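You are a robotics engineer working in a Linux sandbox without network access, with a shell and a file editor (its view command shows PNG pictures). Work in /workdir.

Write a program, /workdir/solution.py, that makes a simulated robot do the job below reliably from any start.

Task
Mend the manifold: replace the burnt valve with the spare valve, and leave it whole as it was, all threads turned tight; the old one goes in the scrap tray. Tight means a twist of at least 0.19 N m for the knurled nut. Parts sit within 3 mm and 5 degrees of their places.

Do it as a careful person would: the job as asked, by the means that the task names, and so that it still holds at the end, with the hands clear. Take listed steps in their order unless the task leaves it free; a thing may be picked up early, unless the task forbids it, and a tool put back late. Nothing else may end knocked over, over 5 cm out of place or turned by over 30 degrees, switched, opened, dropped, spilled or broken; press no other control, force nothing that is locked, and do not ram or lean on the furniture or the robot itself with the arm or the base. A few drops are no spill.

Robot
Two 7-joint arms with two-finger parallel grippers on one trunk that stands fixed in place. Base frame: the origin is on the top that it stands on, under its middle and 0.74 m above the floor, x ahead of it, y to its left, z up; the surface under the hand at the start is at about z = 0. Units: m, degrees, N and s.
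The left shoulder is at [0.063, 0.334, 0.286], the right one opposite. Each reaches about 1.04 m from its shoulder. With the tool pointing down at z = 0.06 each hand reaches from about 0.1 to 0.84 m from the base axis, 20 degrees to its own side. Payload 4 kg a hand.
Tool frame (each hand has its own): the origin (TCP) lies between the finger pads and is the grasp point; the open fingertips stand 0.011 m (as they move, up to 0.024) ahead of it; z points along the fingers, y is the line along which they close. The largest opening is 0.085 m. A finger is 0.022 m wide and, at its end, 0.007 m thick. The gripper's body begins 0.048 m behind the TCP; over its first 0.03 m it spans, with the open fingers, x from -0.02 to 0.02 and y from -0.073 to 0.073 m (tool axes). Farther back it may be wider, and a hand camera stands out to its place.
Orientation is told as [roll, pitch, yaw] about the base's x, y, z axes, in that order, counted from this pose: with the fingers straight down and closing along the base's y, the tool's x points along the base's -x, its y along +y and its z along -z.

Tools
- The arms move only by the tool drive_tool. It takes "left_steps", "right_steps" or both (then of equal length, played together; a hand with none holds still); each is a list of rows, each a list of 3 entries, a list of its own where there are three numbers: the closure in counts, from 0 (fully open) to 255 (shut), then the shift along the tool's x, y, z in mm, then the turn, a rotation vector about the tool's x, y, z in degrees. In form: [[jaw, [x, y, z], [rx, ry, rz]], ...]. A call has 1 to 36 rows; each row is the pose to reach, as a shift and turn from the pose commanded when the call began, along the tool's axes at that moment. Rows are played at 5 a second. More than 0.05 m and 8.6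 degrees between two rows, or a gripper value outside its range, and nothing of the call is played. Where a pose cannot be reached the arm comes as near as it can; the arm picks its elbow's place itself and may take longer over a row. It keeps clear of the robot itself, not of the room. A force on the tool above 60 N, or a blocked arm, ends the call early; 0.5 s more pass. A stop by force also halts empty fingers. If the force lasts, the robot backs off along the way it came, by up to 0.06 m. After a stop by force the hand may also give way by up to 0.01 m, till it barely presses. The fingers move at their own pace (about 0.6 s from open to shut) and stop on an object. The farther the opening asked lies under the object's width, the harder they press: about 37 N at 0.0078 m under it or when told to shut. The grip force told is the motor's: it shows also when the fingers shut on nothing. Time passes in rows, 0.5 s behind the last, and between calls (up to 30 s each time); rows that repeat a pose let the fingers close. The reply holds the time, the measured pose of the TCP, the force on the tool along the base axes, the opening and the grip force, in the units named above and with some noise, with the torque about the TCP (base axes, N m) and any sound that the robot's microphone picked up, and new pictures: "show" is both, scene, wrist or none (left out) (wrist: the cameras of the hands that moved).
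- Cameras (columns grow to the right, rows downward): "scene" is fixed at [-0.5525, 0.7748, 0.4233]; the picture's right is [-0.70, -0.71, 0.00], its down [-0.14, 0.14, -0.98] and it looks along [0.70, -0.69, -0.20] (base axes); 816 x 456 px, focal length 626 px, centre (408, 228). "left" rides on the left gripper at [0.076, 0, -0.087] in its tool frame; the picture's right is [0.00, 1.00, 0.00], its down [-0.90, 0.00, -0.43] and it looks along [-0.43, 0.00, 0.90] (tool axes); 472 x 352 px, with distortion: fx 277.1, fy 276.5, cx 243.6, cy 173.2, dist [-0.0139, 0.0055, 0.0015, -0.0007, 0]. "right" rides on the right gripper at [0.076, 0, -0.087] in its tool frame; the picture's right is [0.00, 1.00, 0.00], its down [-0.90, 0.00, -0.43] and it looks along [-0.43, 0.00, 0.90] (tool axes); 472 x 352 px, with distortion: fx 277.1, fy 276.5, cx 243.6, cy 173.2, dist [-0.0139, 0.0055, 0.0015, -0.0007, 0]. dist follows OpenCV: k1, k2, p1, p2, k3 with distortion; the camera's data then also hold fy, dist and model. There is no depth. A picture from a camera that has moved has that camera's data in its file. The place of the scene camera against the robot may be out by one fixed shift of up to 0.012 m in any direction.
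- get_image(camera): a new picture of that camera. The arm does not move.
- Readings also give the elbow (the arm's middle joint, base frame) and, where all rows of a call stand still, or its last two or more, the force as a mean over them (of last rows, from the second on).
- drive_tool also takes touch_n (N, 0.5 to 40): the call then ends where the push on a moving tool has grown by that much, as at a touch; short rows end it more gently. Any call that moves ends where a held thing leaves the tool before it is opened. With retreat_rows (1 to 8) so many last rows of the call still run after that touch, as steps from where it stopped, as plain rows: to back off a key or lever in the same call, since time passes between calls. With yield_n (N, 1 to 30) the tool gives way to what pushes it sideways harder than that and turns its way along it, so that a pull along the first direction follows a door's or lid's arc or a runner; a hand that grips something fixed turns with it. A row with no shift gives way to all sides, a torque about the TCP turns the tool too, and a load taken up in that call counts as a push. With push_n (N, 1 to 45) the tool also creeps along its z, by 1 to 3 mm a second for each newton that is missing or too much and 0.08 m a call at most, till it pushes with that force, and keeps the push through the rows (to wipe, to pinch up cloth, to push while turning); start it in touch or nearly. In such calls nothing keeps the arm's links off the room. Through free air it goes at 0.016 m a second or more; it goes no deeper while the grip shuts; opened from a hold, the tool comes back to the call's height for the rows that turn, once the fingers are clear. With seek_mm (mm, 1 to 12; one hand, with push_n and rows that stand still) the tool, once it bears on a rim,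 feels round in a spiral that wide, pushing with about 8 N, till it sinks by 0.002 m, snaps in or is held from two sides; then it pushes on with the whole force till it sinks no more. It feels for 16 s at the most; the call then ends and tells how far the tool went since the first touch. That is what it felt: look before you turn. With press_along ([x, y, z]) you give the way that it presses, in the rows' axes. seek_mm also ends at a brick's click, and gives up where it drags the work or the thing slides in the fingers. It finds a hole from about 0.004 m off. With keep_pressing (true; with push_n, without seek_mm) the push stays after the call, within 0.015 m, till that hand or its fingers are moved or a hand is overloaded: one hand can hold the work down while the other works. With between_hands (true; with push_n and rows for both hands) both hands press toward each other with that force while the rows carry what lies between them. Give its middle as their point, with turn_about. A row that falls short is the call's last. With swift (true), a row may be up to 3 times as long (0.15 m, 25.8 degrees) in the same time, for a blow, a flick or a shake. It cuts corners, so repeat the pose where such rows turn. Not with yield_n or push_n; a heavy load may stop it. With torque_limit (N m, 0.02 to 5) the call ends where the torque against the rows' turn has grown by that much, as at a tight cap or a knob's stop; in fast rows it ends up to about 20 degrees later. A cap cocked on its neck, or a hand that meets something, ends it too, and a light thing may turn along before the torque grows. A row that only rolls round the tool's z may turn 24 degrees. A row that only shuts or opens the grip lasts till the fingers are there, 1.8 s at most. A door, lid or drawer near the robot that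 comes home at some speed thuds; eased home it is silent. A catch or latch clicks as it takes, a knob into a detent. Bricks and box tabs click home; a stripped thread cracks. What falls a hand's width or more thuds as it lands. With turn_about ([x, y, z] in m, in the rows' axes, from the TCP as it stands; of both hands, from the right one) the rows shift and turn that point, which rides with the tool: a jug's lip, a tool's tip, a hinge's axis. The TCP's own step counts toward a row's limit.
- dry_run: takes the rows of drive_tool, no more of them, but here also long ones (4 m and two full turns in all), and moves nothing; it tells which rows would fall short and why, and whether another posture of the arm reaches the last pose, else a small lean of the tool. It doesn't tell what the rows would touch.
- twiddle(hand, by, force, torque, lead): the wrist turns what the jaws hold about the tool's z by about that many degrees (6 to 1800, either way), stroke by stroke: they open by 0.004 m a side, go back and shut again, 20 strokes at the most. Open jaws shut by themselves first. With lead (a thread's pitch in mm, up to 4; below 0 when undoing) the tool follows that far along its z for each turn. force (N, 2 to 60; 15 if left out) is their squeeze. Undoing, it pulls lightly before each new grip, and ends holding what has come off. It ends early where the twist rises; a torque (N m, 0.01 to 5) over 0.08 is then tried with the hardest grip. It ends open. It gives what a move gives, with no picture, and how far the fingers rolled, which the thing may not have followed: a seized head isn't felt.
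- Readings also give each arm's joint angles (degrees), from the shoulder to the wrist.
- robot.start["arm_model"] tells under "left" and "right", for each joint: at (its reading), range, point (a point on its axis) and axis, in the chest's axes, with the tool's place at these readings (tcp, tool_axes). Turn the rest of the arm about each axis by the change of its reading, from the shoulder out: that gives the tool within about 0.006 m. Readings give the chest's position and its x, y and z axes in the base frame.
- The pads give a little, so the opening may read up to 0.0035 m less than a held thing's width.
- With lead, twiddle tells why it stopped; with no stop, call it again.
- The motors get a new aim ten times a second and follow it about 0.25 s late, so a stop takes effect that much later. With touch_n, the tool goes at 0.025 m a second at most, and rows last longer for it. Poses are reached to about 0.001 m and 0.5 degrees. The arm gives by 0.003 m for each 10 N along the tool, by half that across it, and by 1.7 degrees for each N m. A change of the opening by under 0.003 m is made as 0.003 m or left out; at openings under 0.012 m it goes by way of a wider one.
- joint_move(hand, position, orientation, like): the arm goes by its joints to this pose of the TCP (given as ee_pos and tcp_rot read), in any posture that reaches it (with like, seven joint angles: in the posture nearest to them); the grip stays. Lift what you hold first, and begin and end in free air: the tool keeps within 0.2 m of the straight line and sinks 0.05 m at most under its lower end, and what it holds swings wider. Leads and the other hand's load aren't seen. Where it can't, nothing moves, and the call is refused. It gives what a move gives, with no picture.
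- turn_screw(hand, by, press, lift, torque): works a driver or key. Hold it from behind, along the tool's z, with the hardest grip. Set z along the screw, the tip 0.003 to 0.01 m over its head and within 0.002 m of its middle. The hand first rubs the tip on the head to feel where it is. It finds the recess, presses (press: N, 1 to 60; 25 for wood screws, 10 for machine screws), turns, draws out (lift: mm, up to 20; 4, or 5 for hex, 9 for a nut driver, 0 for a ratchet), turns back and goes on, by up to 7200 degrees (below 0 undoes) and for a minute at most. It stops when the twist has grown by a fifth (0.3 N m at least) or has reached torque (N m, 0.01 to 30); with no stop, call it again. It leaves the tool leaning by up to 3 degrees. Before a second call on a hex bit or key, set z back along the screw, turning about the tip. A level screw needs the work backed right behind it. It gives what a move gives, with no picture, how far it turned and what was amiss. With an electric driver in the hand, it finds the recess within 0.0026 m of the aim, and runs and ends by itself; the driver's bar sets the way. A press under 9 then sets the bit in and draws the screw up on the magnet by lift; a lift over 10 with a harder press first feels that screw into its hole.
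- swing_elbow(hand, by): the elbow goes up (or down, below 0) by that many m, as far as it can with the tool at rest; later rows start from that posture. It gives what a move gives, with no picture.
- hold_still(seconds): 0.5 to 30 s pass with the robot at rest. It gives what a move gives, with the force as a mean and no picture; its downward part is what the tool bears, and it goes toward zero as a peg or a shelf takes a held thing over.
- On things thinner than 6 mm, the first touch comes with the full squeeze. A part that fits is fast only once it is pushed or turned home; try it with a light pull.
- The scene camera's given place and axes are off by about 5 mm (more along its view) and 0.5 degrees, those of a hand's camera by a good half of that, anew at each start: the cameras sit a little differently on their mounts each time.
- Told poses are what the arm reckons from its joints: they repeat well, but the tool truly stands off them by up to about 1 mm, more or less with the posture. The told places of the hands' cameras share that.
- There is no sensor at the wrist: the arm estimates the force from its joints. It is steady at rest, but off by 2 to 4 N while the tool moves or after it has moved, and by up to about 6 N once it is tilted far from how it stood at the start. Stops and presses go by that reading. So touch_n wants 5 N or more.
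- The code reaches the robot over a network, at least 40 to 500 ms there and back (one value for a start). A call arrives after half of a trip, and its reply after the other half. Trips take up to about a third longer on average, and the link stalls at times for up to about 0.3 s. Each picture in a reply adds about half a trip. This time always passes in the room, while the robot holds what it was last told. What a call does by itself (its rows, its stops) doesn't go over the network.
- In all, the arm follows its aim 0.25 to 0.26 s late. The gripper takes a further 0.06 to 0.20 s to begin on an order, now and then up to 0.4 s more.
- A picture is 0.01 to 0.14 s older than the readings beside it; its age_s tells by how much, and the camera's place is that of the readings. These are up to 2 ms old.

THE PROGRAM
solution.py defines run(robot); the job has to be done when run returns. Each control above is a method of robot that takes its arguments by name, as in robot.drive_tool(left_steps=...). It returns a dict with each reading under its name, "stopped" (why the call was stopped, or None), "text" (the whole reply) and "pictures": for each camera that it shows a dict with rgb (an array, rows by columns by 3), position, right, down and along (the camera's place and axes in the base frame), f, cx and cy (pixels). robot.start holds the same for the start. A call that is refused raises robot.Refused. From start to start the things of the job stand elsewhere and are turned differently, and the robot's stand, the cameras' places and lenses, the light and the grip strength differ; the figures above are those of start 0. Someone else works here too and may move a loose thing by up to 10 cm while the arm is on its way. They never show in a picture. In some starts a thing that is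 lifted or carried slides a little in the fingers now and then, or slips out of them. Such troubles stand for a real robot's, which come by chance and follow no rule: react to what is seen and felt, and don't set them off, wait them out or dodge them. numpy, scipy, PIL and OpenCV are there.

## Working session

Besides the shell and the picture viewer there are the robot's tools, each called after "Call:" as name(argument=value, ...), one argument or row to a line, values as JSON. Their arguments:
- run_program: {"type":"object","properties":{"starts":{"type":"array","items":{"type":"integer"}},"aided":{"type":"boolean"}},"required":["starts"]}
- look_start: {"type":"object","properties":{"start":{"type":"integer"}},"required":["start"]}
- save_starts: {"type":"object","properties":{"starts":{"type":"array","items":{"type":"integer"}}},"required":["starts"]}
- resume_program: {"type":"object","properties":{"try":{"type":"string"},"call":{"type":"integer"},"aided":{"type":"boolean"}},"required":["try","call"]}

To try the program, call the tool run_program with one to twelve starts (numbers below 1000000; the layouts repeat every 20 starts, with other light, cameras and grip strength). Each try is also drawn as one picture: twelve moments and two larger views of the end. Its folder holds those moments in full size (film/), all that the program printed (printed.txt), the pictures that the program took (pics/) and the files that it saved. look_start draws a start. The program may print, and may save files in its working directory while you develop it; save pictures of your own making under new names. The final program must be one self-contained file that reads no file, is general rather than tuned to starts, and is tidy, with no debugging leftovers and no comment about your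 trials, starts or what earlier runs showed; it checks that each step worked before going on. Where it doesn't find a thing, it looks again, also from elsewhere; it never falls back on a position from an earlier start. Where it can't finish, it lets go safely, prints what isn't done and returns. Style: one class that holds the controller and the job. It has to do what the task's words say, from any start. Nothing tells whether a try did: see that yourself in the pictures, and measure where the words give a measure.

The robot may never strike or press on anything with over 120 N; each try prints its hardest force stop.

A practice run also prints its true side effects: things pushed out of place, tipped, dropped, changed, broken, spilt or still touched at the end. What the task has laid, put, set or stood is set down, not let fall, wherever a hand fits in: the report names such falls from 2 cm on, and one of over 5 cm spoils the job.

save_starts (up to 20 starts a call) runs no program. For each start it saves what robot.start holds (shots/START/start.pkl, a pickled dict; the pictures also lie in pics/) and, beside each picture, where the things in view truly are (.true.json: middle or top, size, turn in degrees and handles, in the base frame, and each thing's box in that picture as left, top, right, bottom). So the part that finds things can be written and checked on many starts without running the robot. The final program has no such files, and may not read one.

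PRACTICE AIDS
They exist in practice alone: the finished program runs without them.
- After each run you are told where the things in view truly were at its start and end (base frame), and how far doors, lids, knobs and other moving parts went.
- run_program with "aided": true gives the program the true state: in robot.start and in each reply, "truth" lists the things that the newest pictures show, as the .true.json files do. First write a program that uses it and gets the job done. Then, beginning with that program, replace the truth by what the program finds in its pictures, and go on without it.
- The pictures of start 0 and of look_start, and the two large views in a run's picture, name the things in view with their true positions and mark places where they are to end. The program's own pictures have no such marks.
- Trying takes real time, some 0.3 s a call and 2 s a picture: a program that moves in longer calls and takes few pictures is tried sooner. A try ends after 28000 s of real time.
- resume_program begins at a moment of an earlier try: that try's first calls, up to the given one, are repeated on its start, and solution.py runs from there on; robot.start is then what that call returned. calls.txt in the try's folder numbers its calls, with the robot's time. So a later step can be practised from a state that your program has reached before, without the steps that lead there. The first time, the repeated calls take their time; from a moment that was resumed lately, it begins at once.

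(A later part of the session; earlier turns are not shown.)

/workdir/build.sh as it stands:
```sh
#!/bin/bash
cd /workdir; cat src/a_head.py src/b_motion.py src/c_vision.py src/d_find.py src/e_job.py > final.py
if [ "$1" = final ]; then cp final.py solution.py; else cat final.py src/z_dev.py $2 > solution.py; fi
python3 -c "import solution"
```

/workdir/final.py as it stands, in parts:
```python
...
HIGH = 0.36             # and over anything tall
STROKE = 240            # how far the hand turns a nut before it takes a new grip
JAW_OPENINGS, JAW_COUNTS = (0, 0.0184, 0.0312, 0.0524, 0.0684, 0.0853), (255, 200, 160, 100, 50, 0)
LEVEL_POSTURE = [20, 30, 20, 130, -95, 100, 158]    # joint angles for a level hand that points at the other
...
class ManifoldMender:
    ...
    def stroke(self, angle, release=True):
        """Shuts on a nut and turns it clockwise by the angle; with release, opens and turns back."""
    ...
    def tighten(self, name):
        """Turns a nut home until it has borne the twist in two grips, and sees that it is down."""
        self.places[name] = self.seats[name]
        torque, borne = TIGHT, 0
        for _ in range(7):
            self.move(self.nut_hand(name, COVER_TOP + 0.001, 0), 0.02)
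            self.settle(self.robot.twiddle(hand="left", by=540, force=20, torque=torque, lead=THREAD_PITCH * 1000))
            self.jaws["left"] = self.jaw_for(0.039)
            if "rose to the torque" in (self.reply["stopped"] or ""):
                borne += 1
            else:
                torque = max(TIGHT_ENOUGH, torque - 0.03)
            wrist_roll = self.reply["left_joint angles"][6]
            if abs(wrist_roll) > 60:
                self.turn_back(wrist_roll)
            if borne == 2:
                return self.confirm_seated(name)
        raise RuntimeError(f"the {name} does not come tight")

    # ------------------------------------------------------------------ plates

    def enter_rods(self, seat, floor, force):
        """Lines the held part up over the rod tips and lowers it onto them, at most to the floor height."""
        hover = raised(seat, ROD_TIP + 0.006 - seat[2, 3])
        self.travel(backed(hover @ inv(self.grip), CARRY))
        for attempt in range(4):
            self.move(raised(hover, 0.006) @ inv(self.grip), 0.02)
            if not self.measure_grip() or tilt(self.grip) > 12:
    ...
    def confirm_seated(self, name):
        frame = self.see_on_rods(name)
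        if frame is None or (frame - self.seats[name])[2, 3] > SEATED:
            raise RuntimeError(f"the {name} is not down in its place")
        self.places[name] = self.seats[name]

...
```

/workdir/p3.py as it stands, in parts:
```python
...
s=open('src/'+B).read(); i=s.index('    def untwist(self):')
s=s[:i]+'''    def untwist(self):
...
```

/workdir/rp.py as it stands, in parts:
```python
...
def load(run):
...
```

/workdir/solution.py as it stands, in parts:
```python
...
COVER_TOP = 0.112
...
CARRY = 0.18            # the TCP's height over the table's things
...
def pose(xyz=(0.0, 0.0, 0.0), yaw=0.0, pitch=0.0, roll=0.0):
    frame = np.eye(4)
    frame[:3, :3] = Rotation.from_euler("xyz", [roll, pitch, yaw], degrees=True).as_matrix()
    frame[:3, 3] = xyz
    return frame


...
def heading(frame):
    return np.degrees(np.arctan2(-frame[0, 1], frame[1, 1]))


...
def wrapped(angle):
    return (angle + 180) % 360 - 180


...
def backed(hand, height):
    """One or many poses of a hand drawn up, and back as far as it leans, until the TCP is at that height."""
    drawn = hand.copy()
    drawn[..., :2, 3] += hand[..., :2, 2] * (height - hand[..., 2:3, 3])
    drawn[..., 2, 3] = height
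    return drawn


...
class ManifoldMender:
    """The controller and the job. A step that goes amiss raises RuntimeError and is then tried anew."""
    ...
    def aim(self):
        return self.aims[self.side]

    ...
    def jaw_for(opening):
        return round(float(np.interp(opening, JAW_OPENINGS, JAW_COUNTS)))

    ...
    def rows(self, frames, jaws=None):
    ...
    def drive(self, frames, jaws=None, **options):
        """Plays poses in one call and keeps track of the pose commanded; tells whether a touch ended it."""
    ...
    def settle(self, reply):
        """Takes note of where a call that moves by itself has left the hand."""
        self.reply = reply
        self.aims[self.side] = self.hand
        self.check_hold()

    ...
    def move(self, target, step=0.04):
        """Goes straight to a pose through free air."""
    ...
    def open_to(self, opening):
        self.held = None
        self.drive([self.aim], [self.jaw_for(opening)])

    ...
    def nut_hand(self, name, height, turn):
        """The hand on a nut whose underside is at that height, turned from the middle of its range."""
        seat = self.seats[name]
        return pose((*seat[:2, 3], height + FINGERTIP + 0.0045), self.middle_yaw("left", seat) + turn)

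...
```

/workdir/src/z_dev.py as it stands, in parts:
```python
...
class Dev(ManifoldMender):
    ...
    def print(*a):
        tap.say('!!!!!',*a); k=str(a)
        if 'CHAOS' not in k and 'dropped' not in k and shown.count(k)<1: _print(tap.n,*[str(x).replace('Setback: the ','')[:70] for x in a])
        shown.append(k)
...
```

Call:
resume_program(
  try="036_start178",
  call=353,
  aided=true,
)

```text
start 178: the program ran to its end; ended at 1265 s after 41 calls; force stops 0; side effects: none; picture: runs/037_start178/film.png
truly, at the start (base frame, m): grey valve middle [0.24, -0.161, 0.037], turned -90.0 degrees; spare valve middle [0.289, -0.272, 0.009], turned -121.0 degrees; feed plate middle [0.24, -0.144, 0.07], turned -90.0 degrees; grey valve middle [0.24, -0.161, 0.087], turned -90.0 degrees; end cover middle [0.24, -0.15, 0.104], turned -90.0 degrees; knurled nut middle [0.24, -0.122, 0.12], turned -90.0 degrees; knurled nut middle [0.24, -0.178, 0.12], turned -90.0 degrees; burnt valve middle [0.24, -0.161, 0.053], turned -90.0 degrees; scrap tray top [0.27, 0.1, 0.004], turned -90.0 degrees; valve leaflet middle [0.547, -0.038, 0.133], turned -100.0 degrees; scrap tray middle [0.27, 0.1, 0.015], turned -90.0 degrees
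truly, at the end (base frame, m): grey valve middle [0.24, -0.161, 0.037], turned -89.0 degrees; spare valve middle [0.24, -0.161, 0.053], turned -90.0 degrees; feed plate middle [0.241, -0.144, 0.07], turned -90.0 degrees; grey valve middle [0.24, -0.16, 0.087], turned -90.0 degrees; end cover middle [0.24, -0.15, 0.104], turned -90.0 degrees; knurled nut middle [0.24, -0.122, 0.12], turned -66.0 degrees; knurled nut middle [0.24, -0.178, 0.12], turned 108.0 degrees; burnt valve middle [0.269, 0.1, 0.013], turned -90.0 degrees; scrap tray top [0.27, 0.1, 0.004], turned -90.0 degrees; scrap tray middle [0.27, 0.1, 0.015], turned -90.0 degrees; valve leaflet middle [0.547, -0.038, 0.133], turned -100.0 degrees
{'centre': [0.24, -0.122, 0.12], 'yaw': -57.0, 'tilt': 0}
{'centre': [0.24, -0.178, 0.12], 'yaw': 113.0, 'tilt': 0}
nut [ 0.24  -0.122] was -57.0 [q0.10 rolled 0 ok -> -55] [q0.19 rolled 0 ok -> -55] [q0.26 rolled 2 ok -> -59] [q0.35 rolled 2 ok -> -62] [q0.50 rolled 540 None -> -66]
nut [ 0.24  -0.178] was 113.0 [q0.10 rolled 0 ok -> 114] [q0.19 rolled 2 ok -> 117] [q0.26 rolled 2 ok -> 119] [q0.35 rolled 2 ok -> 116] [q0.50 rolled 433 None -> 108]
```

Call:
resume_program(
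  try="036_start174",
  call=376,
  aided=true,
)

```text
start 174: the program ran to its end; ended at 1115 s after 41 calls; force stops 0; side effects: none; picture: runs/038_start174/film.png
truly, at the start (base frame, m): grey valve middle [0.24, -0.161, 0.037], turned -90.0 degrees; spare valve middle [0.205, -0.295, 0.009], turned -149.0 degrees; feed plate middle [0.24, -0.144, 0.07], turned -90.0 degrees; grey valve middle [0.24, -0.161, 0.087], turned -90.0 degrees; end cover middle [0.24, -0.15, 0.104], turned -90.0 degrees; knurled nut middle [0.24, -0.122, 0.12], turned -90.0 degrees; knurled nut middle [0.24, -0.178, 0.12], turned -90.0 degrees; burnt valve middle [0.24, -0.161, 0.053], turned -90.0 degrees; scrap tray top [0.27, 0.1, 0.004], turned -90.0 degrees; valve leaflet middle [0.6, -0.012, 0.133], turned -105.0 degrees; scrap tray middle [0.27, 0.1, 0.015], turned -90.0 degrees
truly, at the end (base frame, m): grey valve middle [0.24, -0.161, 0.037], turned -90.0 degrees; spare valve middle [0.24, -0.161, 0.053], turned -90.0 degrees; feed plate middle [0.24, -0.145, 0.07], turned -90.0 degrees; grey valve middle [0.24, -0.16, 0.087], turned -90.0 degrees; end cover middle [0.24, -0.151, 0.104], turned -90.0 degrees; knurled nut middle [0.24, -0.122, 0.12], turned 93.0 degrees; knurled nut middle [0.24, -0.178, 0.12], turned 142.0 degrees; burnt valve middle [0.272, 0.098, 0.013], turned 90.0 degrees; scrap tray top [0.27, 0.1, 0.004], turned -90.0 degrees; scrap tray middle [0.27, 0.1, 0.015], turned -90.0 degrees; valve leaflet middle [0.6, -0.012, 0.133], turned -105.0 degrees
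{'centre': [0.24, -0.122, 0.12], 'yaw': 103.0, 'tilt': 0}
{'centre': [0.24, -0.178, 0.12], 'yaw': 146.0, 'tilt': 0}
nut [ 0.24  -0.122] was 103.0 [q0.10 rolled 0 ok -> 103] [q0.19 rolled 22 ok -> 99] [q0.26 rolled 0 ok -> 99] [q0.35 rolled 58 ok -> 97] [q0.50 rolled 458 None -> 93]
nut [ 0.24  -0.178] was 146.0 [q0.10 rolled 0 ok -> 152] [q0.19 rolled 1 ok -> 150] [q0.26 rolled 2 ok -> 152] [q0.35 rolled 1 ok -> 146] [q0.50 rolled 285 ok -> 142]
```

Call:
resume_program(
  try="036_start173",
  call=460,
  aided=true,
)

```text
start 173: the program ran to its end; ended at 1307 s after 42 calls; force stops 0; side effects: none; picture: runs/039_start173/film.png
truly, at the start (base frame, m): grey valve middle [0.24, -0.061, 0.037], turned -90.0 degrees; spare valve middle [0.092, -0.169, 0.009], turned 18.0 degrees; feed plate middle [0.24, -0.044, 0.07], turned -90.0 degrees; grey valve middle [0.24, -0.061, 0.087], turned -90.0 degrees; end cover middle [0.24, -0.05, 0.104], turned -90.0 degrees; knurled nut middle [0.24, -0.022, 0.12], turned -90.0 degrees; knurled nut middle [0.24, -0.078, 0.12], turned -90.0 degrees; burnt valve middle [0.24, -0.061, 0.053], turned -90.0 degrees; scrap tray top [0.27, 0.2, 0.004], turned -90.0 degrees; valve leaflet middle [0.549, 0.056, 0.133], turned -91.0 degrees; scrap tray middle [0.27, 0.2, 0.015], turned -90.0 degrees
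truly, at the end (base frame, m): grey valve middle [0.24, -0.061, 0.037], turned -90.0 degrees; spare valve middle [0.24, -0.061, 0.053], turned -90.0 degrees; feed plate middle [0.24, -0.045, 0.07], turned -90.0 degrees; grey valve middle [0.239, -0.061, 0.087], turned -90.0 degrees; end cover middle [0.24, -0.051, 0.104], turned -90.0 degrees; knurled nut middle [0.24, -0.022, 0.12], turned 71.0 degrees; knurled nut middle [0.24, -0.078, 0.12], turned -125.0 degrees; burnt valve middle [0.269, 0.199, 0.013], turned -90.0 degrees; scrap tray top [0.27, 0.2, 0.004], turned -90.0 degrees; scrap tray middle [0.27, 0.2, 0.015], turned -90.0 degrees; valve leaflet middle [0.549, 0.056, 0.133], turned -91.0 degrees
{'centre': [0.24, -0.022, 0.12], 'yaw': 86.0, 'tilt': 0}
{'centre': [0.24, -0.078, 0.12], 'yaw': -119.0, 'tilt': 0}
nut [ 0.24  -0.022] was 86.0 [q0.10 rolled 11 ok -> 81] [q0.19 rolled 22 ok -> 73] [q0.26 rolled 1 ok -> 71] [q0.35 rolled 1 ok -> 71] [q0.50 rolled 1 ok -> 71]
nut [ 0.24  -0.078] was -119.0 [q0.10 rolled 0 ok -> -113] [q0.19 rolled 2 ok -> -113] [q0.26 rolled 1 ok -> -114] [q0.35 rolled 2 ok -> -119] [q0.50 rolled 11 ok -> -125]
```

```bash
cd /workdir && cp old/final035.py solution.py && cmp solution.py old/final035.py && echo restored
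```

```text
restored
```

```bash
cd /workdir && cat > x11.py <<'EOF'

def run(robot):
    d=ManifoldMender(robot); d.flip=0
    def nuts():
        for cam in ('left','scene'):
            r=robot.get_image(camera=cam)
            c=[t for t in r['truth'] if t['name']=='knurled nut']
            if len(c)==2: break
        return c
    for t in nuts():
        xy=np.array(t['centre'][:2])
        def yaw():
            k=[u for u in robot.get_image(camera='left')['truth'] if u['name']=='knurled nut']
            u=min(k,key=lambda u:norm(np.array(u['centre'][:2])-xy)); return u['yaw']
        d.seats['n']=pose((*xy,COVER_TOP))
        d.jaws['left']=d.jaw_for(0.038)
        home=d.nut_hand('n',COVER_TOP+0.001,0)
        d.move(backed(d.aim,max(d.aim[2,3],CARRY))); d.move(backed(home,CARRY)); d.move(home,0.02)
        def tq(): return robot.hold_still(seconds=0.6)['left_torque'][2]
        print('nut',xy,'was',yaw(),'free torque',tq())
        d.drive([home]*2,[255]*2)
        print(' gripped',yaw(),tq())
        out=[]
        for a in (3,6,9,12,16,20,26,34,44,56):
            d.drive([home@pose(yaw=a)]*2); out.append('%+d:%d/%.2f'%(a,yaw(),tq()))
        print(' undo',*out); out=[]
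        for a in (46,36,30,24,20,16,12,8,4,0,-4,-8,-12,-16,-22):
            d.drive([home@pose(yaw=a)]*2); out.append('%+d:%d/%.2f'%(a,yaw(),tq()))
        print(' do',*out)
        d.open_to(0.038); print(' open',yaw(),tq())
        d.move(backed(d.aim,CARRY))
EOF
cat old/final035.py x11.py > solution.py && python3 -c "import solution"
```

```text
(no output)
```

Call:
resume_program(
  try="036_start173",
  call=460,
  aided=true,
)

```text
start 173: the program ran to its end; ended at 1334 s after 176 calls; force stops 0; side effects: none; picture: runs/040_start173/film.png
truly, at the start (base frame, m): grey valve middle [0.24, -0.061, 0.037], turned -90.0 degrees; spare valve middle [0.092, -0.169, 0.009], turned 18.0 degrees; feed plate middle [0.24, -0.044, 0.07], turned -90.0 degrees; grey valve middle [0.24, -0.061, 0.087], turned -90.0 degrees; end cover middle [0.24, -0.05, 0.104], turned -90.0 degrees; knurled nut middle [0.24, -0.022, 0.12], turned -90.0 degrees; knurled nut middle [0.24, -0.078, 0.12], turned -90.0 degrees; burnt valve middle [0.24, -0.061, 0.053], turned -90.0 degrees; scrap tray top [0.27, 0.2, 0.004], turned -90.0 degrees; valve leaflet middle [0.549, 0.056, 0.133], turned -91.0 degrees; scrap tray middle [0.27, 0.2, 0.015], turned -90.0 degrees
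truly, at the end (base frame, m): grey valve middle [0.24, -0.061, 0.037], turned -90.0 degrees; spare valve middle [0.24, -0.061, 0.053], turned -90.0 degrees; feed plate middle [0.24, -0.045, 0.07], turned -90.0 degrees; grey valve middle [0.239, -0.061, 0.087], turned -90.0 degrees; end cover middle [0.24, -0.051, 0.104], turned -90.0 degrees; knurled nut middle [0.24, -0.022, 0.12], turned 81.0 degrees; knurled nut middle [0.24, -0.078, 0.12], turned -128.0 degrees; burnt valve middle [0.269, 0.199, 0.013], turned -90.0 degrees; scrap tray top [0.27, 0.2, 0.004], turned -90.0 degrees; scrap tray middle [0.27, 0.2, 0.015], turned -90.0 degrees; valve leaflet middle [0.549, 0.056, 0.133], turned -91.0 degrees
nut [ 0.24  -0.022] was 86.0 free torque 0.17
 gripped 86.0 -0.08
 undo +3:88/0.29 +6:91/0.03 +9:93/-0.10 +12:96/0.11 +16:100/0.15 +20:104/0.03 +26:110/0.13 +34:118/0.09 +44:128/0.14 +56:140/0.12
 do +46:130/0.05 +36:120/0.09 +30:114/0.00 +24:108/0.04 +20:104/0.03 +16:100/0.08 +12:96/-0.01 +8:92/-0.16 +4:88/0.02 +0:85/0.21 -4:82/0.11 -8:81/0.24 -12:81/0.20 -16:81/-0.01 -22:81/0.02
 open 81.0 -0.03
nut [ 0.24  -0.078] was -119.0 free torque -0.08
 gripped -119.0 -0.3
 undo +3:-117/-0.34 +6:-114/-0.13 +9:-111/0.16 +12:-108/-0.11 +16:-103/0.02 +20:-99/-0.03 +26:-93/0.00 +34:-85/0.03 +44:-75/-0.05 +56:-63/-0.02
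 do +46:-73/-0.05 +36:-83/-0.04 +30:-89/0.03 +24:-95/-0.07 +20:-99/-0.17 +16:-102/0.15 +12:-102/0.01 +8:-105/0.09 +4:-108/-0.09 +0:-111/-0.13 -4:-114/0.29 -8:-117/0.03 -12:-121/0.24 -16:-124/0.19 -22:-128/0.08
 open -128.0 -0.08
```

```bash
cd /workdir && cp old/final035.py solution.py && cmp solution.py old/final035.py && echo restored
```

```text
restored
```

```bash
cd /workdir && cat > x12.py <<'EOF'

def run(robot):
    d=ManifoldMender(robot); d.flip=0
    def nuts():
        for cam in ('left','scene'):
            r=robot.get_image(camera=cam)
            c=[t for t in r['truth'] if t['name']=='knurled nut']
            if len(c)==2: break
        return c
    for t in nuts():
        xy=np.array(t['centre'][:2])
        def yaw():
            k=[u for u in robot.get_image(camera='left')['truth'] if u['name']=='knurled nut']
            u=min(k,key=lambda u:norm(np.array(u['centre'][:2])-xy)); return u['yaw']
        d.seats['n']=pose((*xy,COVER_TOP))
        d.jaws['left']=d.jaw_for(0.038)
        home=d.nut_hand('n',COVER_TOP+0.001,0)
        d.move(backed(d.aim,max(d.aim[2,3],CARRY))); d.move(backed(home,CARRY)); d.move(home,0.02)
        y0=yaw(); print('nut',xy,'was',y0)
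        def loosen():
            d.open_to(0.038); d.move(home)
            d.drive([home]*2,[255]*2)
            a=wrapped(y0+42-yaw())
            d.drive([home@pose(yaw=a*k/4) for k in (1,2,3,4,4)])
            d.drive([d.aim@pose(yaw=-4)]*2)
        for q in (0.1,0.19,0.19,0.26,0.35,0.19):
            loosen(); s=d.aim.copy()
            r=robot.drive_tool(left_steps=d.rows([s@pose(yaw=-1.6*k) for k in range(1,37)]),torque_limit=q); d.settle(r)
            print(' limit',q,'->',yaw(),'hand',round(wrapped(heading(d.hand)-heading(s)),1),(r['stopped'] or 'None')[:90])
        A=[];Y=[]
        for rep in range(6):
            loosen(); s=d.aim.copy(); row=[]
            for k in range(1,19):
                d.drive([s@pose(yaw=-3*k)]); row.append((d.reply['left_torque'][2],wrapped(heading(d.hand)-heading(d.aim))))
            A.append(row); Y.append(yaw())
        A=np.array(A).mean(0)
        print(' sweep ends',Y)
        print(' ',*['%d:%.2f/%.2f'%(y0+38-3*(k+1),*A[k]) for k in range(18)])
        d.open_to(0.038)
        d.move(backed(d.aim,CARRY))
EOF
cat old/final035.py x12.py > solution.py && python3 -c "import solution"
```

```text
(no output)
```

Call:
resume_program(
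  try="036_start173",
  call=460,
  aided=true,
)

```text
start 173: the program ran to its end; ended at 1636 s after 409 calls; force stops 0; side effects: none; picture: runs/041_start173/film.png
truly, at the start (base frame, m): grey valve middle [0.24, -0.061, 0.037], turned -90.0 degrees; spare valve middle [0.092, -0.169, 0.009], turned 18.0 degrees; feed plate middle [0.24, -0.044, 0.07], turned -90.0 degrees; grey valve middle [0.24, -0.061, 0.087], turned -90.0 degrees; end cover middle [0.24, -0.05, 0.104], turned -90.0 degrees; knurled nut middle [0.24, -0.022, 0.12], turned -90.0 degrees; knurled nut middle [0.24, -0.078, 0.12], turned -90.0 degrees; burnt valve middle [0.24, -0.061, 0.053], turned -90.0 degrees; scrap tray top [0.27, 0.2, 0.004], turned -90.0 degrees; valve leaflet middle [0.549, 0.056, 0.133], turned -91.0 degrees; scrap tray middle [0.27, 0.2, 0.015], turned -90.0 degrees
truly, at the end (base frame, m): grey valve middle [0.24, -0.061, 0.037], turned -90.0 degrees; spare valve middle [0.24, -0.061, 0.053], turned -90.0 degrees; feed plate middle [0.24, -0.045, 0.07], turned -90.0 degrees; grey valve middle [0.239, -0.061, 0.087], turned -90.0 degrees; end cover middle [0.24, -0.051, 0.104], turned -90.0 degrees; knurled nut middle [0.24, -0.022, 0.12], turned 73.0 degrees; knurled nut middle [0.24, -0.078, 0.12], turned -121.0 degrees; scrap tray middle [0.27, 0.2, 0.015], turned -90.0 degrees; valve leaflet middle [0.549, 0.056, 0.133], turned -91.0 degrees
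nut [ 0.24  -0.022] was 86.0
 limit 0.1 -> 114.0 hand -9.8 stopped in row 8 (left hand): the torque grew by the amount asked; the commanded pose is n
 limit 0.19 -> 101.0 hand -22.7 stopped in row 15 (left hand): the torque grew by the amount asked; the commanded pose is 
 limit 0.19 -> 102.0 hand -22.5 stopped in row 15 (left hand): the torque grew by the amount asked; the commanded pose is 
 limit 0.26 -> 86.0 hand -39.2 stopped in row 26 (left hand): the torque grew by the amount asked; the commanded pose is 
 limit 0.35 -> 89.0 hand -34.8 stopped in row 23 (left hand): the torque grew by the amount asked; the commanded pose is 
 limit 0.19 -> 92.0 hand -32.4 stopped in row 22 (left hand): the torque grew by the amount asked; the commanded pose is 
 sweep ends [82.0, 70.0, 76.0, 72.0, 75.0, 73.0]
  121:0.02/0.65 118:0.04/0.60 115:0.02/0.53 112:0.03/0.58 109:0.07/0.58 106:0.05/0.62 103:0.08/0.67 100:0.11/0.75 97:0.13/0.67 94:0.16/0.92 91:0.15/0.82 88:0.28/0.95 85:0.26/0.97 82:0.32/1.15 79:0.31/1.05 76:0.41/1.23 73:0.42/1.37 70:0.41/1.42
nut [ 0.24  -0.078] was -119.0
 limit 0.1 -> -91.0 hand -10.2 stopped in row 8 (left hand): the torque grew by the amount asked; the commanded pose is n
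 limit 0.19 -> -84.0 hand -2.4 stopped in row 3 (left hand): the torque grew by the amount asked; the commanded pose is n
 limit 0.19 -> -106.0 hand -25.8 stopped in row 17 (left hand): the torque grew by the amount asked; the commanded pose is 
 limit 0.26 -> -113.0 hand -29.1 stopped in row 20 (left hand): the torque grew by the amount asked; the commanded pose is 
 limit 0.35 -> -114.0 hand -35.2 stopped in row 24 (left hand): the torque grew by the amount asked; the commanded pose is 
 limit 0.19 -> -102.0 hand -21.6 stopped in row 15 (left hand): the torque grew by the amount asked; the commanded pose is 
 sweep ends [-122.0, -121.0, -122.0, -121.0, -122.0, -121.0]
  -84:0.04/0.44 -87:0.06/0.51 -90:0.09/0.46 -93:0.06/0.53 -96:0.08/0.51 -99:0.08/0.48 -102:0.02/0.53 -105:0.17/0.54 -108:0.14/0.69 -111:0.19/0.68 -114:0.14/0.63 -117:0.17/0.59 -120:0.28/0.83 -123:0.27/0.88 -126:0.32/0.86 -129:0.36/0.91 -132:0.35/0.86 -135:0.39/1.01
```

```bash
cd /workdir && cp old/final035.py solution.py && cmp solution.py old/final035.py && echo restored
```

```text
restored
```

```bash
cd /workdir && cat > x13.py <<'EOF'

def run(robot):
    d=ManifoldMender(robot); d.flip=0
    def nuts():
        for cam in ('left','scene'):
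            r=robot.get_image(camera=cam)
            c=[t for t in r['truth'] if t['name']=='knurled nut']
            if len(c)==2: break
        return c
    def rd(n,s=0.5): return np.array([robot.hold_still(seconds=s)['left_torque'][2] for _ in range(n)])
    for i,t in enumerate(nuts()):
        xy=np.array(t['centre'][:2])
        def yaw():
            k=[u for u in robot.get_image(camera='left')['truth'] if u['name']=='knurled nut']
            u=min(k,key=lambda u:norm(np.array(u['centre'][:2])-xy)); return u['yaw']
        d.seats['n']=pose((*xy,COVER_TOP))
        d.jaws['left']=d.jaw_for(0.038)
        home=d.nut_hand('n',COVER_TOP+0.001,0)
        d.move(backed(d.aim,max(d.aim[2,3],CARRY))); d.move(backed(home,CARRY)); d.move(home,0.02)
        print('nut',xy,'was',yaw())
        d.drive([home@pose(yaw=20)]*2); a=rd(24); print(' after ccw %.3f sd %.3f'%(a.mean(),a.std()))
        d.drive([home]*2); a=rd(24); print(' after cw %.3f sd %.3f'%(a.mean(),a.std()))
        if i==0:
            a=rd(12,4); print(' long holds %.3f sd %.3f'%(a.mean(),a.std()))
        d.drive([home]*2,[255]*2); a=rd(16); print(' gripped %.2f'%a.mean(),yaw())
        out=[]
        for k in range(1,9):
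            d.drive([home@pose(yaw=-6*k)]*2); a=rd(16); out.append('%d:%d(%.2f %.2f)'%(6*k,yaw(),a[:8].mean(),a[8:].mean()))
        print(' ',*out)
        d.open_to(0.038); print(' open',yaw())
        d.move(backed(d.aim,CARRY))
EOF
cat old/final035.py x13.py > solution.py && python3 -c "import solution"
```

```text
(no output)
```

Call:
resume_program(
  try="036_start173",
  call=460,
  aided=true,
)

```text
start 173: the program ran to its end; ended at 1754 s after 452 calls; force stops 0; side effects: none; picture: runs/042_start173/film.png
truly, at the start (base frame, m): grey valve middle [0.24, -0.061, 0.037], turned -90.0 degrees; spare valve middle [0.092, -0.169, 0.009], turned 18.0 degrees; feed plate middle [0.24, -0.044, 0.07], turned -90.0 degrees; grey valve middle [0.24, -0.061, 0.087], turned -90.0 degrees; end cover middle [0.24, -0.05, 0.104], turned -90.0 degrees; knurled nut middle [0.24, -0.022, 0.12], turned -90.0 degrees; knurled nut middle [0.24, -0.078, 0.12], turned -90.0 degrees; burnt valve middle [0.24, -0.061, 0.053], turned -90.0 degrees; scrap tray top [0.27, 0.2, 0.004], turned -90.0 degrees; valve leaflet middle [0.549, 0.056, 0.133], turned -91.0 degrees; scrap tray middle [0.27, 0.2, 0.015], turned -90.0 degrees
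truly, at the end (base frame, m): grey valve middle [0.24, -0.061, 0.037], turned -90.0 degrees; spare valve middle [0.24, -0.061, 0.053], turned -90.0 degrees; feed plate middle [0.24, -0.045, 0.07], turned -90.0 degrees; grey valve middle [0.239, -0.061, 0.087], turned -90.0 degrees; end cover middle [0.24, -0.051, 0.104], turned -90.0 degrees; knurled nut middle [0.24, -0.022, 0.12], turned 70.0 degrees; knurled nut middle [0.24, -0.078, 0.12], turned -130.0 degrees; burnt valve middle [0.269, 0.199, 0.013], turned -90.0 degrees; scrap tray top [0.27, 0.2, 0.004], turned -90.0 degrees; scrap tray middle [0.27, 0.2, 0.015], turned -90.0 degrees; valve leaflet middle [0.549, 0.056, 0.133], turned -91.0 degrees
nut [ 0.24  -0.022] was 86.0
 after ccw 0.070 sd 0.010
 after cw -0.024 sd 0.011
 long holds -0.042 sd 0.006
 gripped -0.01 86.0
  6:84(-0.05 -0.04) 12:87(0.00 -0.18) 18:85(-0.05 -0.02) 24:80(0.04 -0.06) 30:75(0.15 0.05) 36:70(0.13 0.14) 42:70(0.10 0.08) 48:69(0.05 0.08)
 open 69.0
nut [ 0.24  -0.078] was -119.0
 after ccw -0.022 sd 0.012
 after cw 0.021 sd 0.013
 gripped -0.01 -118.0
  6:-117(0.04 -0.04) 12:-121(0.15 0.13) 18:-126(0.25 0.17) 24:-130(0.26 0.25) 30:-131(0.18 0.13) 36:-131(0.02 -0.03) 42:-131(-0.01 0.03) 48:-130(0.05 0.05)
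 open -130.0
```

Call:
resume_program(
  try="036_start174",
  call=376,
  aided=true,
)

```text
start 174: the program ran to its end; ended at 1406 s after 451 calls; force stops 0; side effects: none; picture: runs/043_start174/film.png
truly, at the start (base frame, m): grey valve middle [0.24, -0.161, 0.037], turned -90.0 degrees; spare valve middle [0.205, -0.295, 0.009], turned -149.0 degrees; feed plate middle [0.24, -0.144, 0.07], turned -90.0 degrees; grey valve middle [0.24, -0.161, 0.087], turned -90.0 degrees; end cover middle [0.24, -0.15, 0.104], turned -90.0 degrees; knurled nut middle [0.24, -0.122, 0.12], turned -90.0 degrees; knurled nut middle [0.24, -0.178, 0.12], turned -90.0 degrees; burnt valve middle [0.24, -0.161, 0.053], turned -90.0 degrees; scrap tray top [0.27, 0.1, 0.004], turned -90.0 degrees; valve leaflet middle [0.6, -0.012, 0.133], turned -105.0 degrees; scrap tray middle [0.27, 0.1, 0.015], turned -90.0 degrees
truly, at the end (base frame, m): grey valve middle [0.24, -0.161, 0.037], turned -90.0 degrees; spare valve middle [0.24, -0.161, 0.053], turned -90.0 degrees; feed plate middle [0.24, -0.145, 0.07], turned -90.0 degrees; grey valve middle [0.24, -0.16, 0.087], turned -90.0 degrees; end cover middle [0.24, -0.151, 0.104], turned -90.0 degrees; knurled nut middle [0.24, -0.122, 0.12], turned 99.0 degrees; knurled nut middle [0.24, -0.178, 0.12], turned 144.0 degrees; burnt valve middle [0.272, 0.098, 0.013], turned 90.0 degrees; scrap tray top [0.27, 0.1, 0.004], turned -90.0 degrees; scrap tray middle [0.27, 0.1, 0.015], turned -90.0 degrees; valve leaflet middle [0.6, -0.012, 0.133], turned -105.0 degrees
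nut [ 0.24  -0.122] was 103.0
 after ccw 0.029 sd 0.011
 after cw 0.190 sd 0.011
 long holds 0.197 sd 0.007
 gripped 0.18 103.0
  6:102(0.12 0.20) 12:102(-0.04 -0.05) 18:103(-0.07 -0.08) 24:103(0.09 0.05) 30:100(0.25 0.24) 36:99(0.13 0.15) 42:98(0.02 -0.02) 48:99(-0.04 -0.10)
 open 99.0
nut [ 0.24  -0.178] was 146.0
 after ccw -0.021 sd 0.008
 after cw 0.103 sd 0.009
 gripped 0.11 147.0
  6:148(-0.20 -0.20) 12:146(0.08 0.07) 18:144(0.07 -0.01) 24:144(-0.10 -0.05) 30:144(-0.10 -0.08) 36:145(-0.11 -0.09) 42:145(0.18 0.17) 48:144(0.19 0.17)
 open 144.0
```

```bash
cd /workdir && cp old/final035.py solution.py && cmp solution.py old/final035.py && echo restored
```

```text
restored
```

```bash
cd /workdir && diff -r src old/src035 && python3 - <<'EOF'
p='src/e_job.py'; s=open(p).read()
old='''            if borne == 2:
                return self.confirm_seated(name)
        raise RuntimeError(f"the {name} does not come tight")
'''
new='''            if borne == 2:
                self.nip_up(name)
                return self.confirm_seated(name)
        raise RuntimeError(f"the {name} does not come tight")

    def nip_up(self, name):
        """Turns a tight nut on until the fingers slide over its knurl, as the twist that the arm reckons is rough."""
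        self.move(self.nut_hand(name, COVER_TOP + 0.001, LAST_STROKE / 2), 0.02)
        frames = [self.aim @ pose(yaw=-turn) for turn in range(0, LAST_STROKE + 1, 4)]
        self.drive(frames, [255] * len(frames))
        self.open_to(0.039)
'''
assert old in s; open(p,'w').write(s.replace(old,new))
p='src/a_head.py'; s=open(p).read()
old='STROKE = 240            # how far the hand turns a nut before it takes a new grip\n'
assert old in s; open(p,'w').write(s.replace(old,old+'LAST_STROKE = 72        # and how far once the nut is tight\n'))
EOF
./build.sh final; sed -n '/    def open_to/,/^    def [a-z_]*(self.*):$/p' solution.py | head -12; sed -n '/    def confirm_seated/,/    def lift_off/p' solution.py
cat > x14.py <<'EOF'

def run(robot):
    d=ManifoldMender(robot); d.flip=0
    d.confirm_seated=lambda n:None
    def nuts():
        for cam in ('left','scene'):
            r=robot.get_image(camera=cam)
            c=[t for t in r['truth'] if t['name']=='knurled nut']
            if len(c)==2: break
        return c
    for i,t in enumerate(nuts()):
        xy=np.array(t['centre'][:2])
        def yaw():
            k=[u for u in robot.get_image(camera='left')['truth'] if u['name']=='knurled nut']
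            u=min(k,key=lambda u:norm(np.array(u['centre'][:2])-xy)); return int(u['yaw'])
        d.seats['n']=pose((*xy,COVER_TOP))
        d.jaws['left']=d.jaw_for(0.038)
        home=d.nut_hand('n',COVER_TOP+0.001,0)
        d.move(backed(d.aim,max(d.aim[2,3],CARRY))); d.move(backed(home,CARRY)); d.move(home,0.02)
        out=[]
        def nip(n):
            a=yaw(); ManifoldMender.nip_up(d,n); out.append('%d>%d'%(a,yaw()))
        d.nip_up=nip
        nip('n')
        for k in range(6):
            d.move(d.nut_hand('n',COVER_TOP+0.001,-50-7*k),0.02); d.stroke(-100-11*k)
            d.tighten('n')
        d.drive([d.aim]*2,[255]*2); g=d.reply['left_grip_force']; d.open_to(0.039)
        print('nut',xy,'grip',g,*out)
        d.move(backed(d.aim,CARRY))
EOF
cat final.py x14.py > solution.py && python3 -c "import solution"
python3 - <<'EOF'
import pickle,glob
g={}
for f in sorted(glob.glob('/workdir/runs/*/calls.pkl')):
    try: L=pickle.load(open(f,'rb'))
    except Exception: continue
    v=[r['left_grip_force'] for n,a,r in L if isinstance(r,dict) and 'left_grip_force' in r]
    if len(v)>50:
        v=sorted(v); g[f.split('/')[3]]=v[-5]
s=sorted(g.items(),key=lambda kv:kv[1]); print(len(s),s[:8],s[-8:])
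EOF
```

```text
    def open_to(self, opening):
        self.held = None
        self.drive([self.aim], [self.jaw_for(opening)])

    def close_on(self, name, width):
    def confirm_seated(self, name):
        frame = self.see_on_rods(name)
        if frame is None or (frame - self.seats[name])[2, 3] > SEATED:
            raise RuntimeError(f"the {name} is not down in its place")
        self.places[name] = self.seats[name]

    def lift_off(self, name):
126 [('010_start0', 0.2), ('013_start8', 0.2), ('015_start25', 33.1), ('014_start25', 33.3), ('017_start25', 33.3), ('010_start16', 34.2), ('013_start18', 34.3), ('014_start29', 34.3)] [('030_start143', 45.3), ('018_start15', 45.4), ('029_start124', 46.1), ('020_start59', 46.2), ('020_start54', 46.3), ('032_start59', 46.3), ('034_start54', 46.3), ('030_start124', 46.4)]
```

Call:
resume_program(
  try="036_start173",
  call=460,
  aided=true,
)

```text
start 173: the program ran to its end; ended at 1805 s after 162 calls; force stops 0; side effects: none; picture: runs/044_start173/film.png
truly, at the start (base frame, m): grey valve middle [0.24, -0.061, 0.037], turned -90.0 degrees; spare valve middle [0.092, -0.169, 0.009], turned 18.0 degrees; feed plate middle [0.24, -0.044, 0.07], turned -90.0 degrees; grey valve middle [0.24, -0.061, 0.087], turned -90.0 degrees; end cover middle [0.24, -0.05, 0.104], turned -90.0 degrees; knurled nut middle [0.24, -0.022, 0.12], turned -90.0 degrees; knurled nut middle [0.24, -0.078, 0.12], turned -90.0 degrees; burnt valve middle [0.24, -0.061, 0.053], turned -90.0 degrees; scrap tray top [0.27, 0.2, 0.004], turned -90.0 degrees; valve leaflet middle [0.549, 0.056, 0.133], turned -91.0 degrees; scrap tray middle [0.27, 0.2, 0.015], turned -90.0 degrees
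truly, at the end (base frame, m): grey valve middle [0.24, -0.061, 0.037], turned -90.0 degrees; spare valve middle [0.24, -0.061, 0.053], turned -90.0 degrees; feed plate middle [0.24, -0.045, 0.07], turned -90.0 degrees; grey valve middle [0.239, -0.061, 0.087], turned -90.0 degrees; end cover middle [0.24, -0.051, 0.104], turned -90.0 degrees; knurled nut middle [0.24, -0.022, 0.12], turned 70.0 degrees; knurled nut middle [0.24, -0.078, 0.12], turned -130.0 degrees; burnt valve middle [0.269, 0.199, 0.013], turned -90.0 degrees; scrap tray top [0.27, 0.2, 0.004], turned -90.0 degrees; scrap tray middle [0.27, 0.2, 0.015], turned -90.0 degrees; valve leaflet middle [0.549, 0.056, 0.133], turned -91.0 degrees
nut [ 0.24  -0.022] grip 43.7 86>70 70>69 70>69 70>69 71>70 71>70 71>70
nut [ 0.24  -0.078] grip 43.8 -119>-130 -128>-129 -127>-130 -122>-130 -125>-130 -131>-132 -120>-130
```

Call:
resume_program(
  try="036_start174",
  call=376,
  aided=true,
)

```text
start 174: the program ran to its end; ended at 1570 s after 161 calls; force stops 0; side effects: none; picture: runs/045_start174/film.png
truly, at the start (base frame, m): grey valve middle [0.24, -0.161, 0.037], turned -90.0 degrees; spare valve middle [0.205, -0.295, 0.009], turned -149.0 degrees; feed plate middle [0.24, -0.144, 0.07], turned -90.0 degrees; grey valve middle [0.24, -0.161, 0.087], turned -90.0 degrees; end cover middle [0.24, -0.15, 0.104], turned -90.0 degrees; knurled nut middle [0.24, -0.122, 0.12], turned -90.0 degrees; knurled nut middle [0.24, -0.178, 0.12], turned -90.0 degrees; burnt valve middle [0.24, -0.161, 0.053], turned -90.0 degrees; scrap tray top [0.27, 0.1, 0.004], turned -90.0 degrees; valve leaflet middle [0.6, -0.012, 0.133], turned -105.0 degrees; scrap tray middle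 [0.27, 0.1, 0.015], turned -90.0 degrees
truly, at the end (base frame, m): grey valve middle [0.24, -0.161, 0.037], turned -90.0 degrees; spare valve middle [0.24, -0.161, 0.053], turned -90.0 degrees; feed plate middle [0.24, -0.145, 0.07], turned -90.0 degrees; grey valve middle [0.24, -0.16, 0.087], turned -90.0 degrees; end cover middle [0.24, -0.151, 0.104], turned -90.0 degrees; knurled nut middle [0.24, -0.122, 0.12], turned 98.0 degrees; knurled nut middle [0.24, -0.178, 0.12], turned 145.0 degrees; burnt valve middle [0.272, 0.098, 0.013], turned 90.0 degrees; scrap tray top [0.27, 0.1, 0.004], turned -90.0 degrees; scrap tray middle [0.27, 0.1, 0.015], turned -90.0 degrees; valve leaflet middle [0.6, -0.012, 0.133], turned -105.0 degrees
nut [ 0.24  -0.122] grip 34.6 103>99 98>96 99>98 103>98 103>98 97>96 99>98
nut [ 0.24  -0.178] grip 34.7 146>144 145>144 143>142 145>144 145>144 145>144 149>145
```

```bash
cd /workdir && cp old/final035.py solution.py && cmp solution.py old/final035.py && echo restored
```

```text
restored
```

```bash
cd /workdir && ./build.sh final && cp solution.py old/final046.py && cp -r src old/src046 && diff old/final035.py solution.py; awk 'length>120' solution.py | wc -l
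```

```text
56a57
> LAST_STROKE = 72        # and how far once the nut is tight
1384a1386
>                 self.nip_up(name)
1386a1389,1395
> 
>     def nip_up(self, name):
>         """Turns a tight nut on until the fingers slide over its knurl, as the twist that the arm reckons is rough."""
>         self.move(self.nut_hand(name, COVER_TOP + 0.001, LAST_STROKE / 2), 0.02)
>         frames = [self.aim @ pose(yaw=-turn) for turn in range(0, LAST_STROKE + 1, 4)]
>         self.drive(frames, [255] * len(frames))
>         self.open_to(0.039)
0
```

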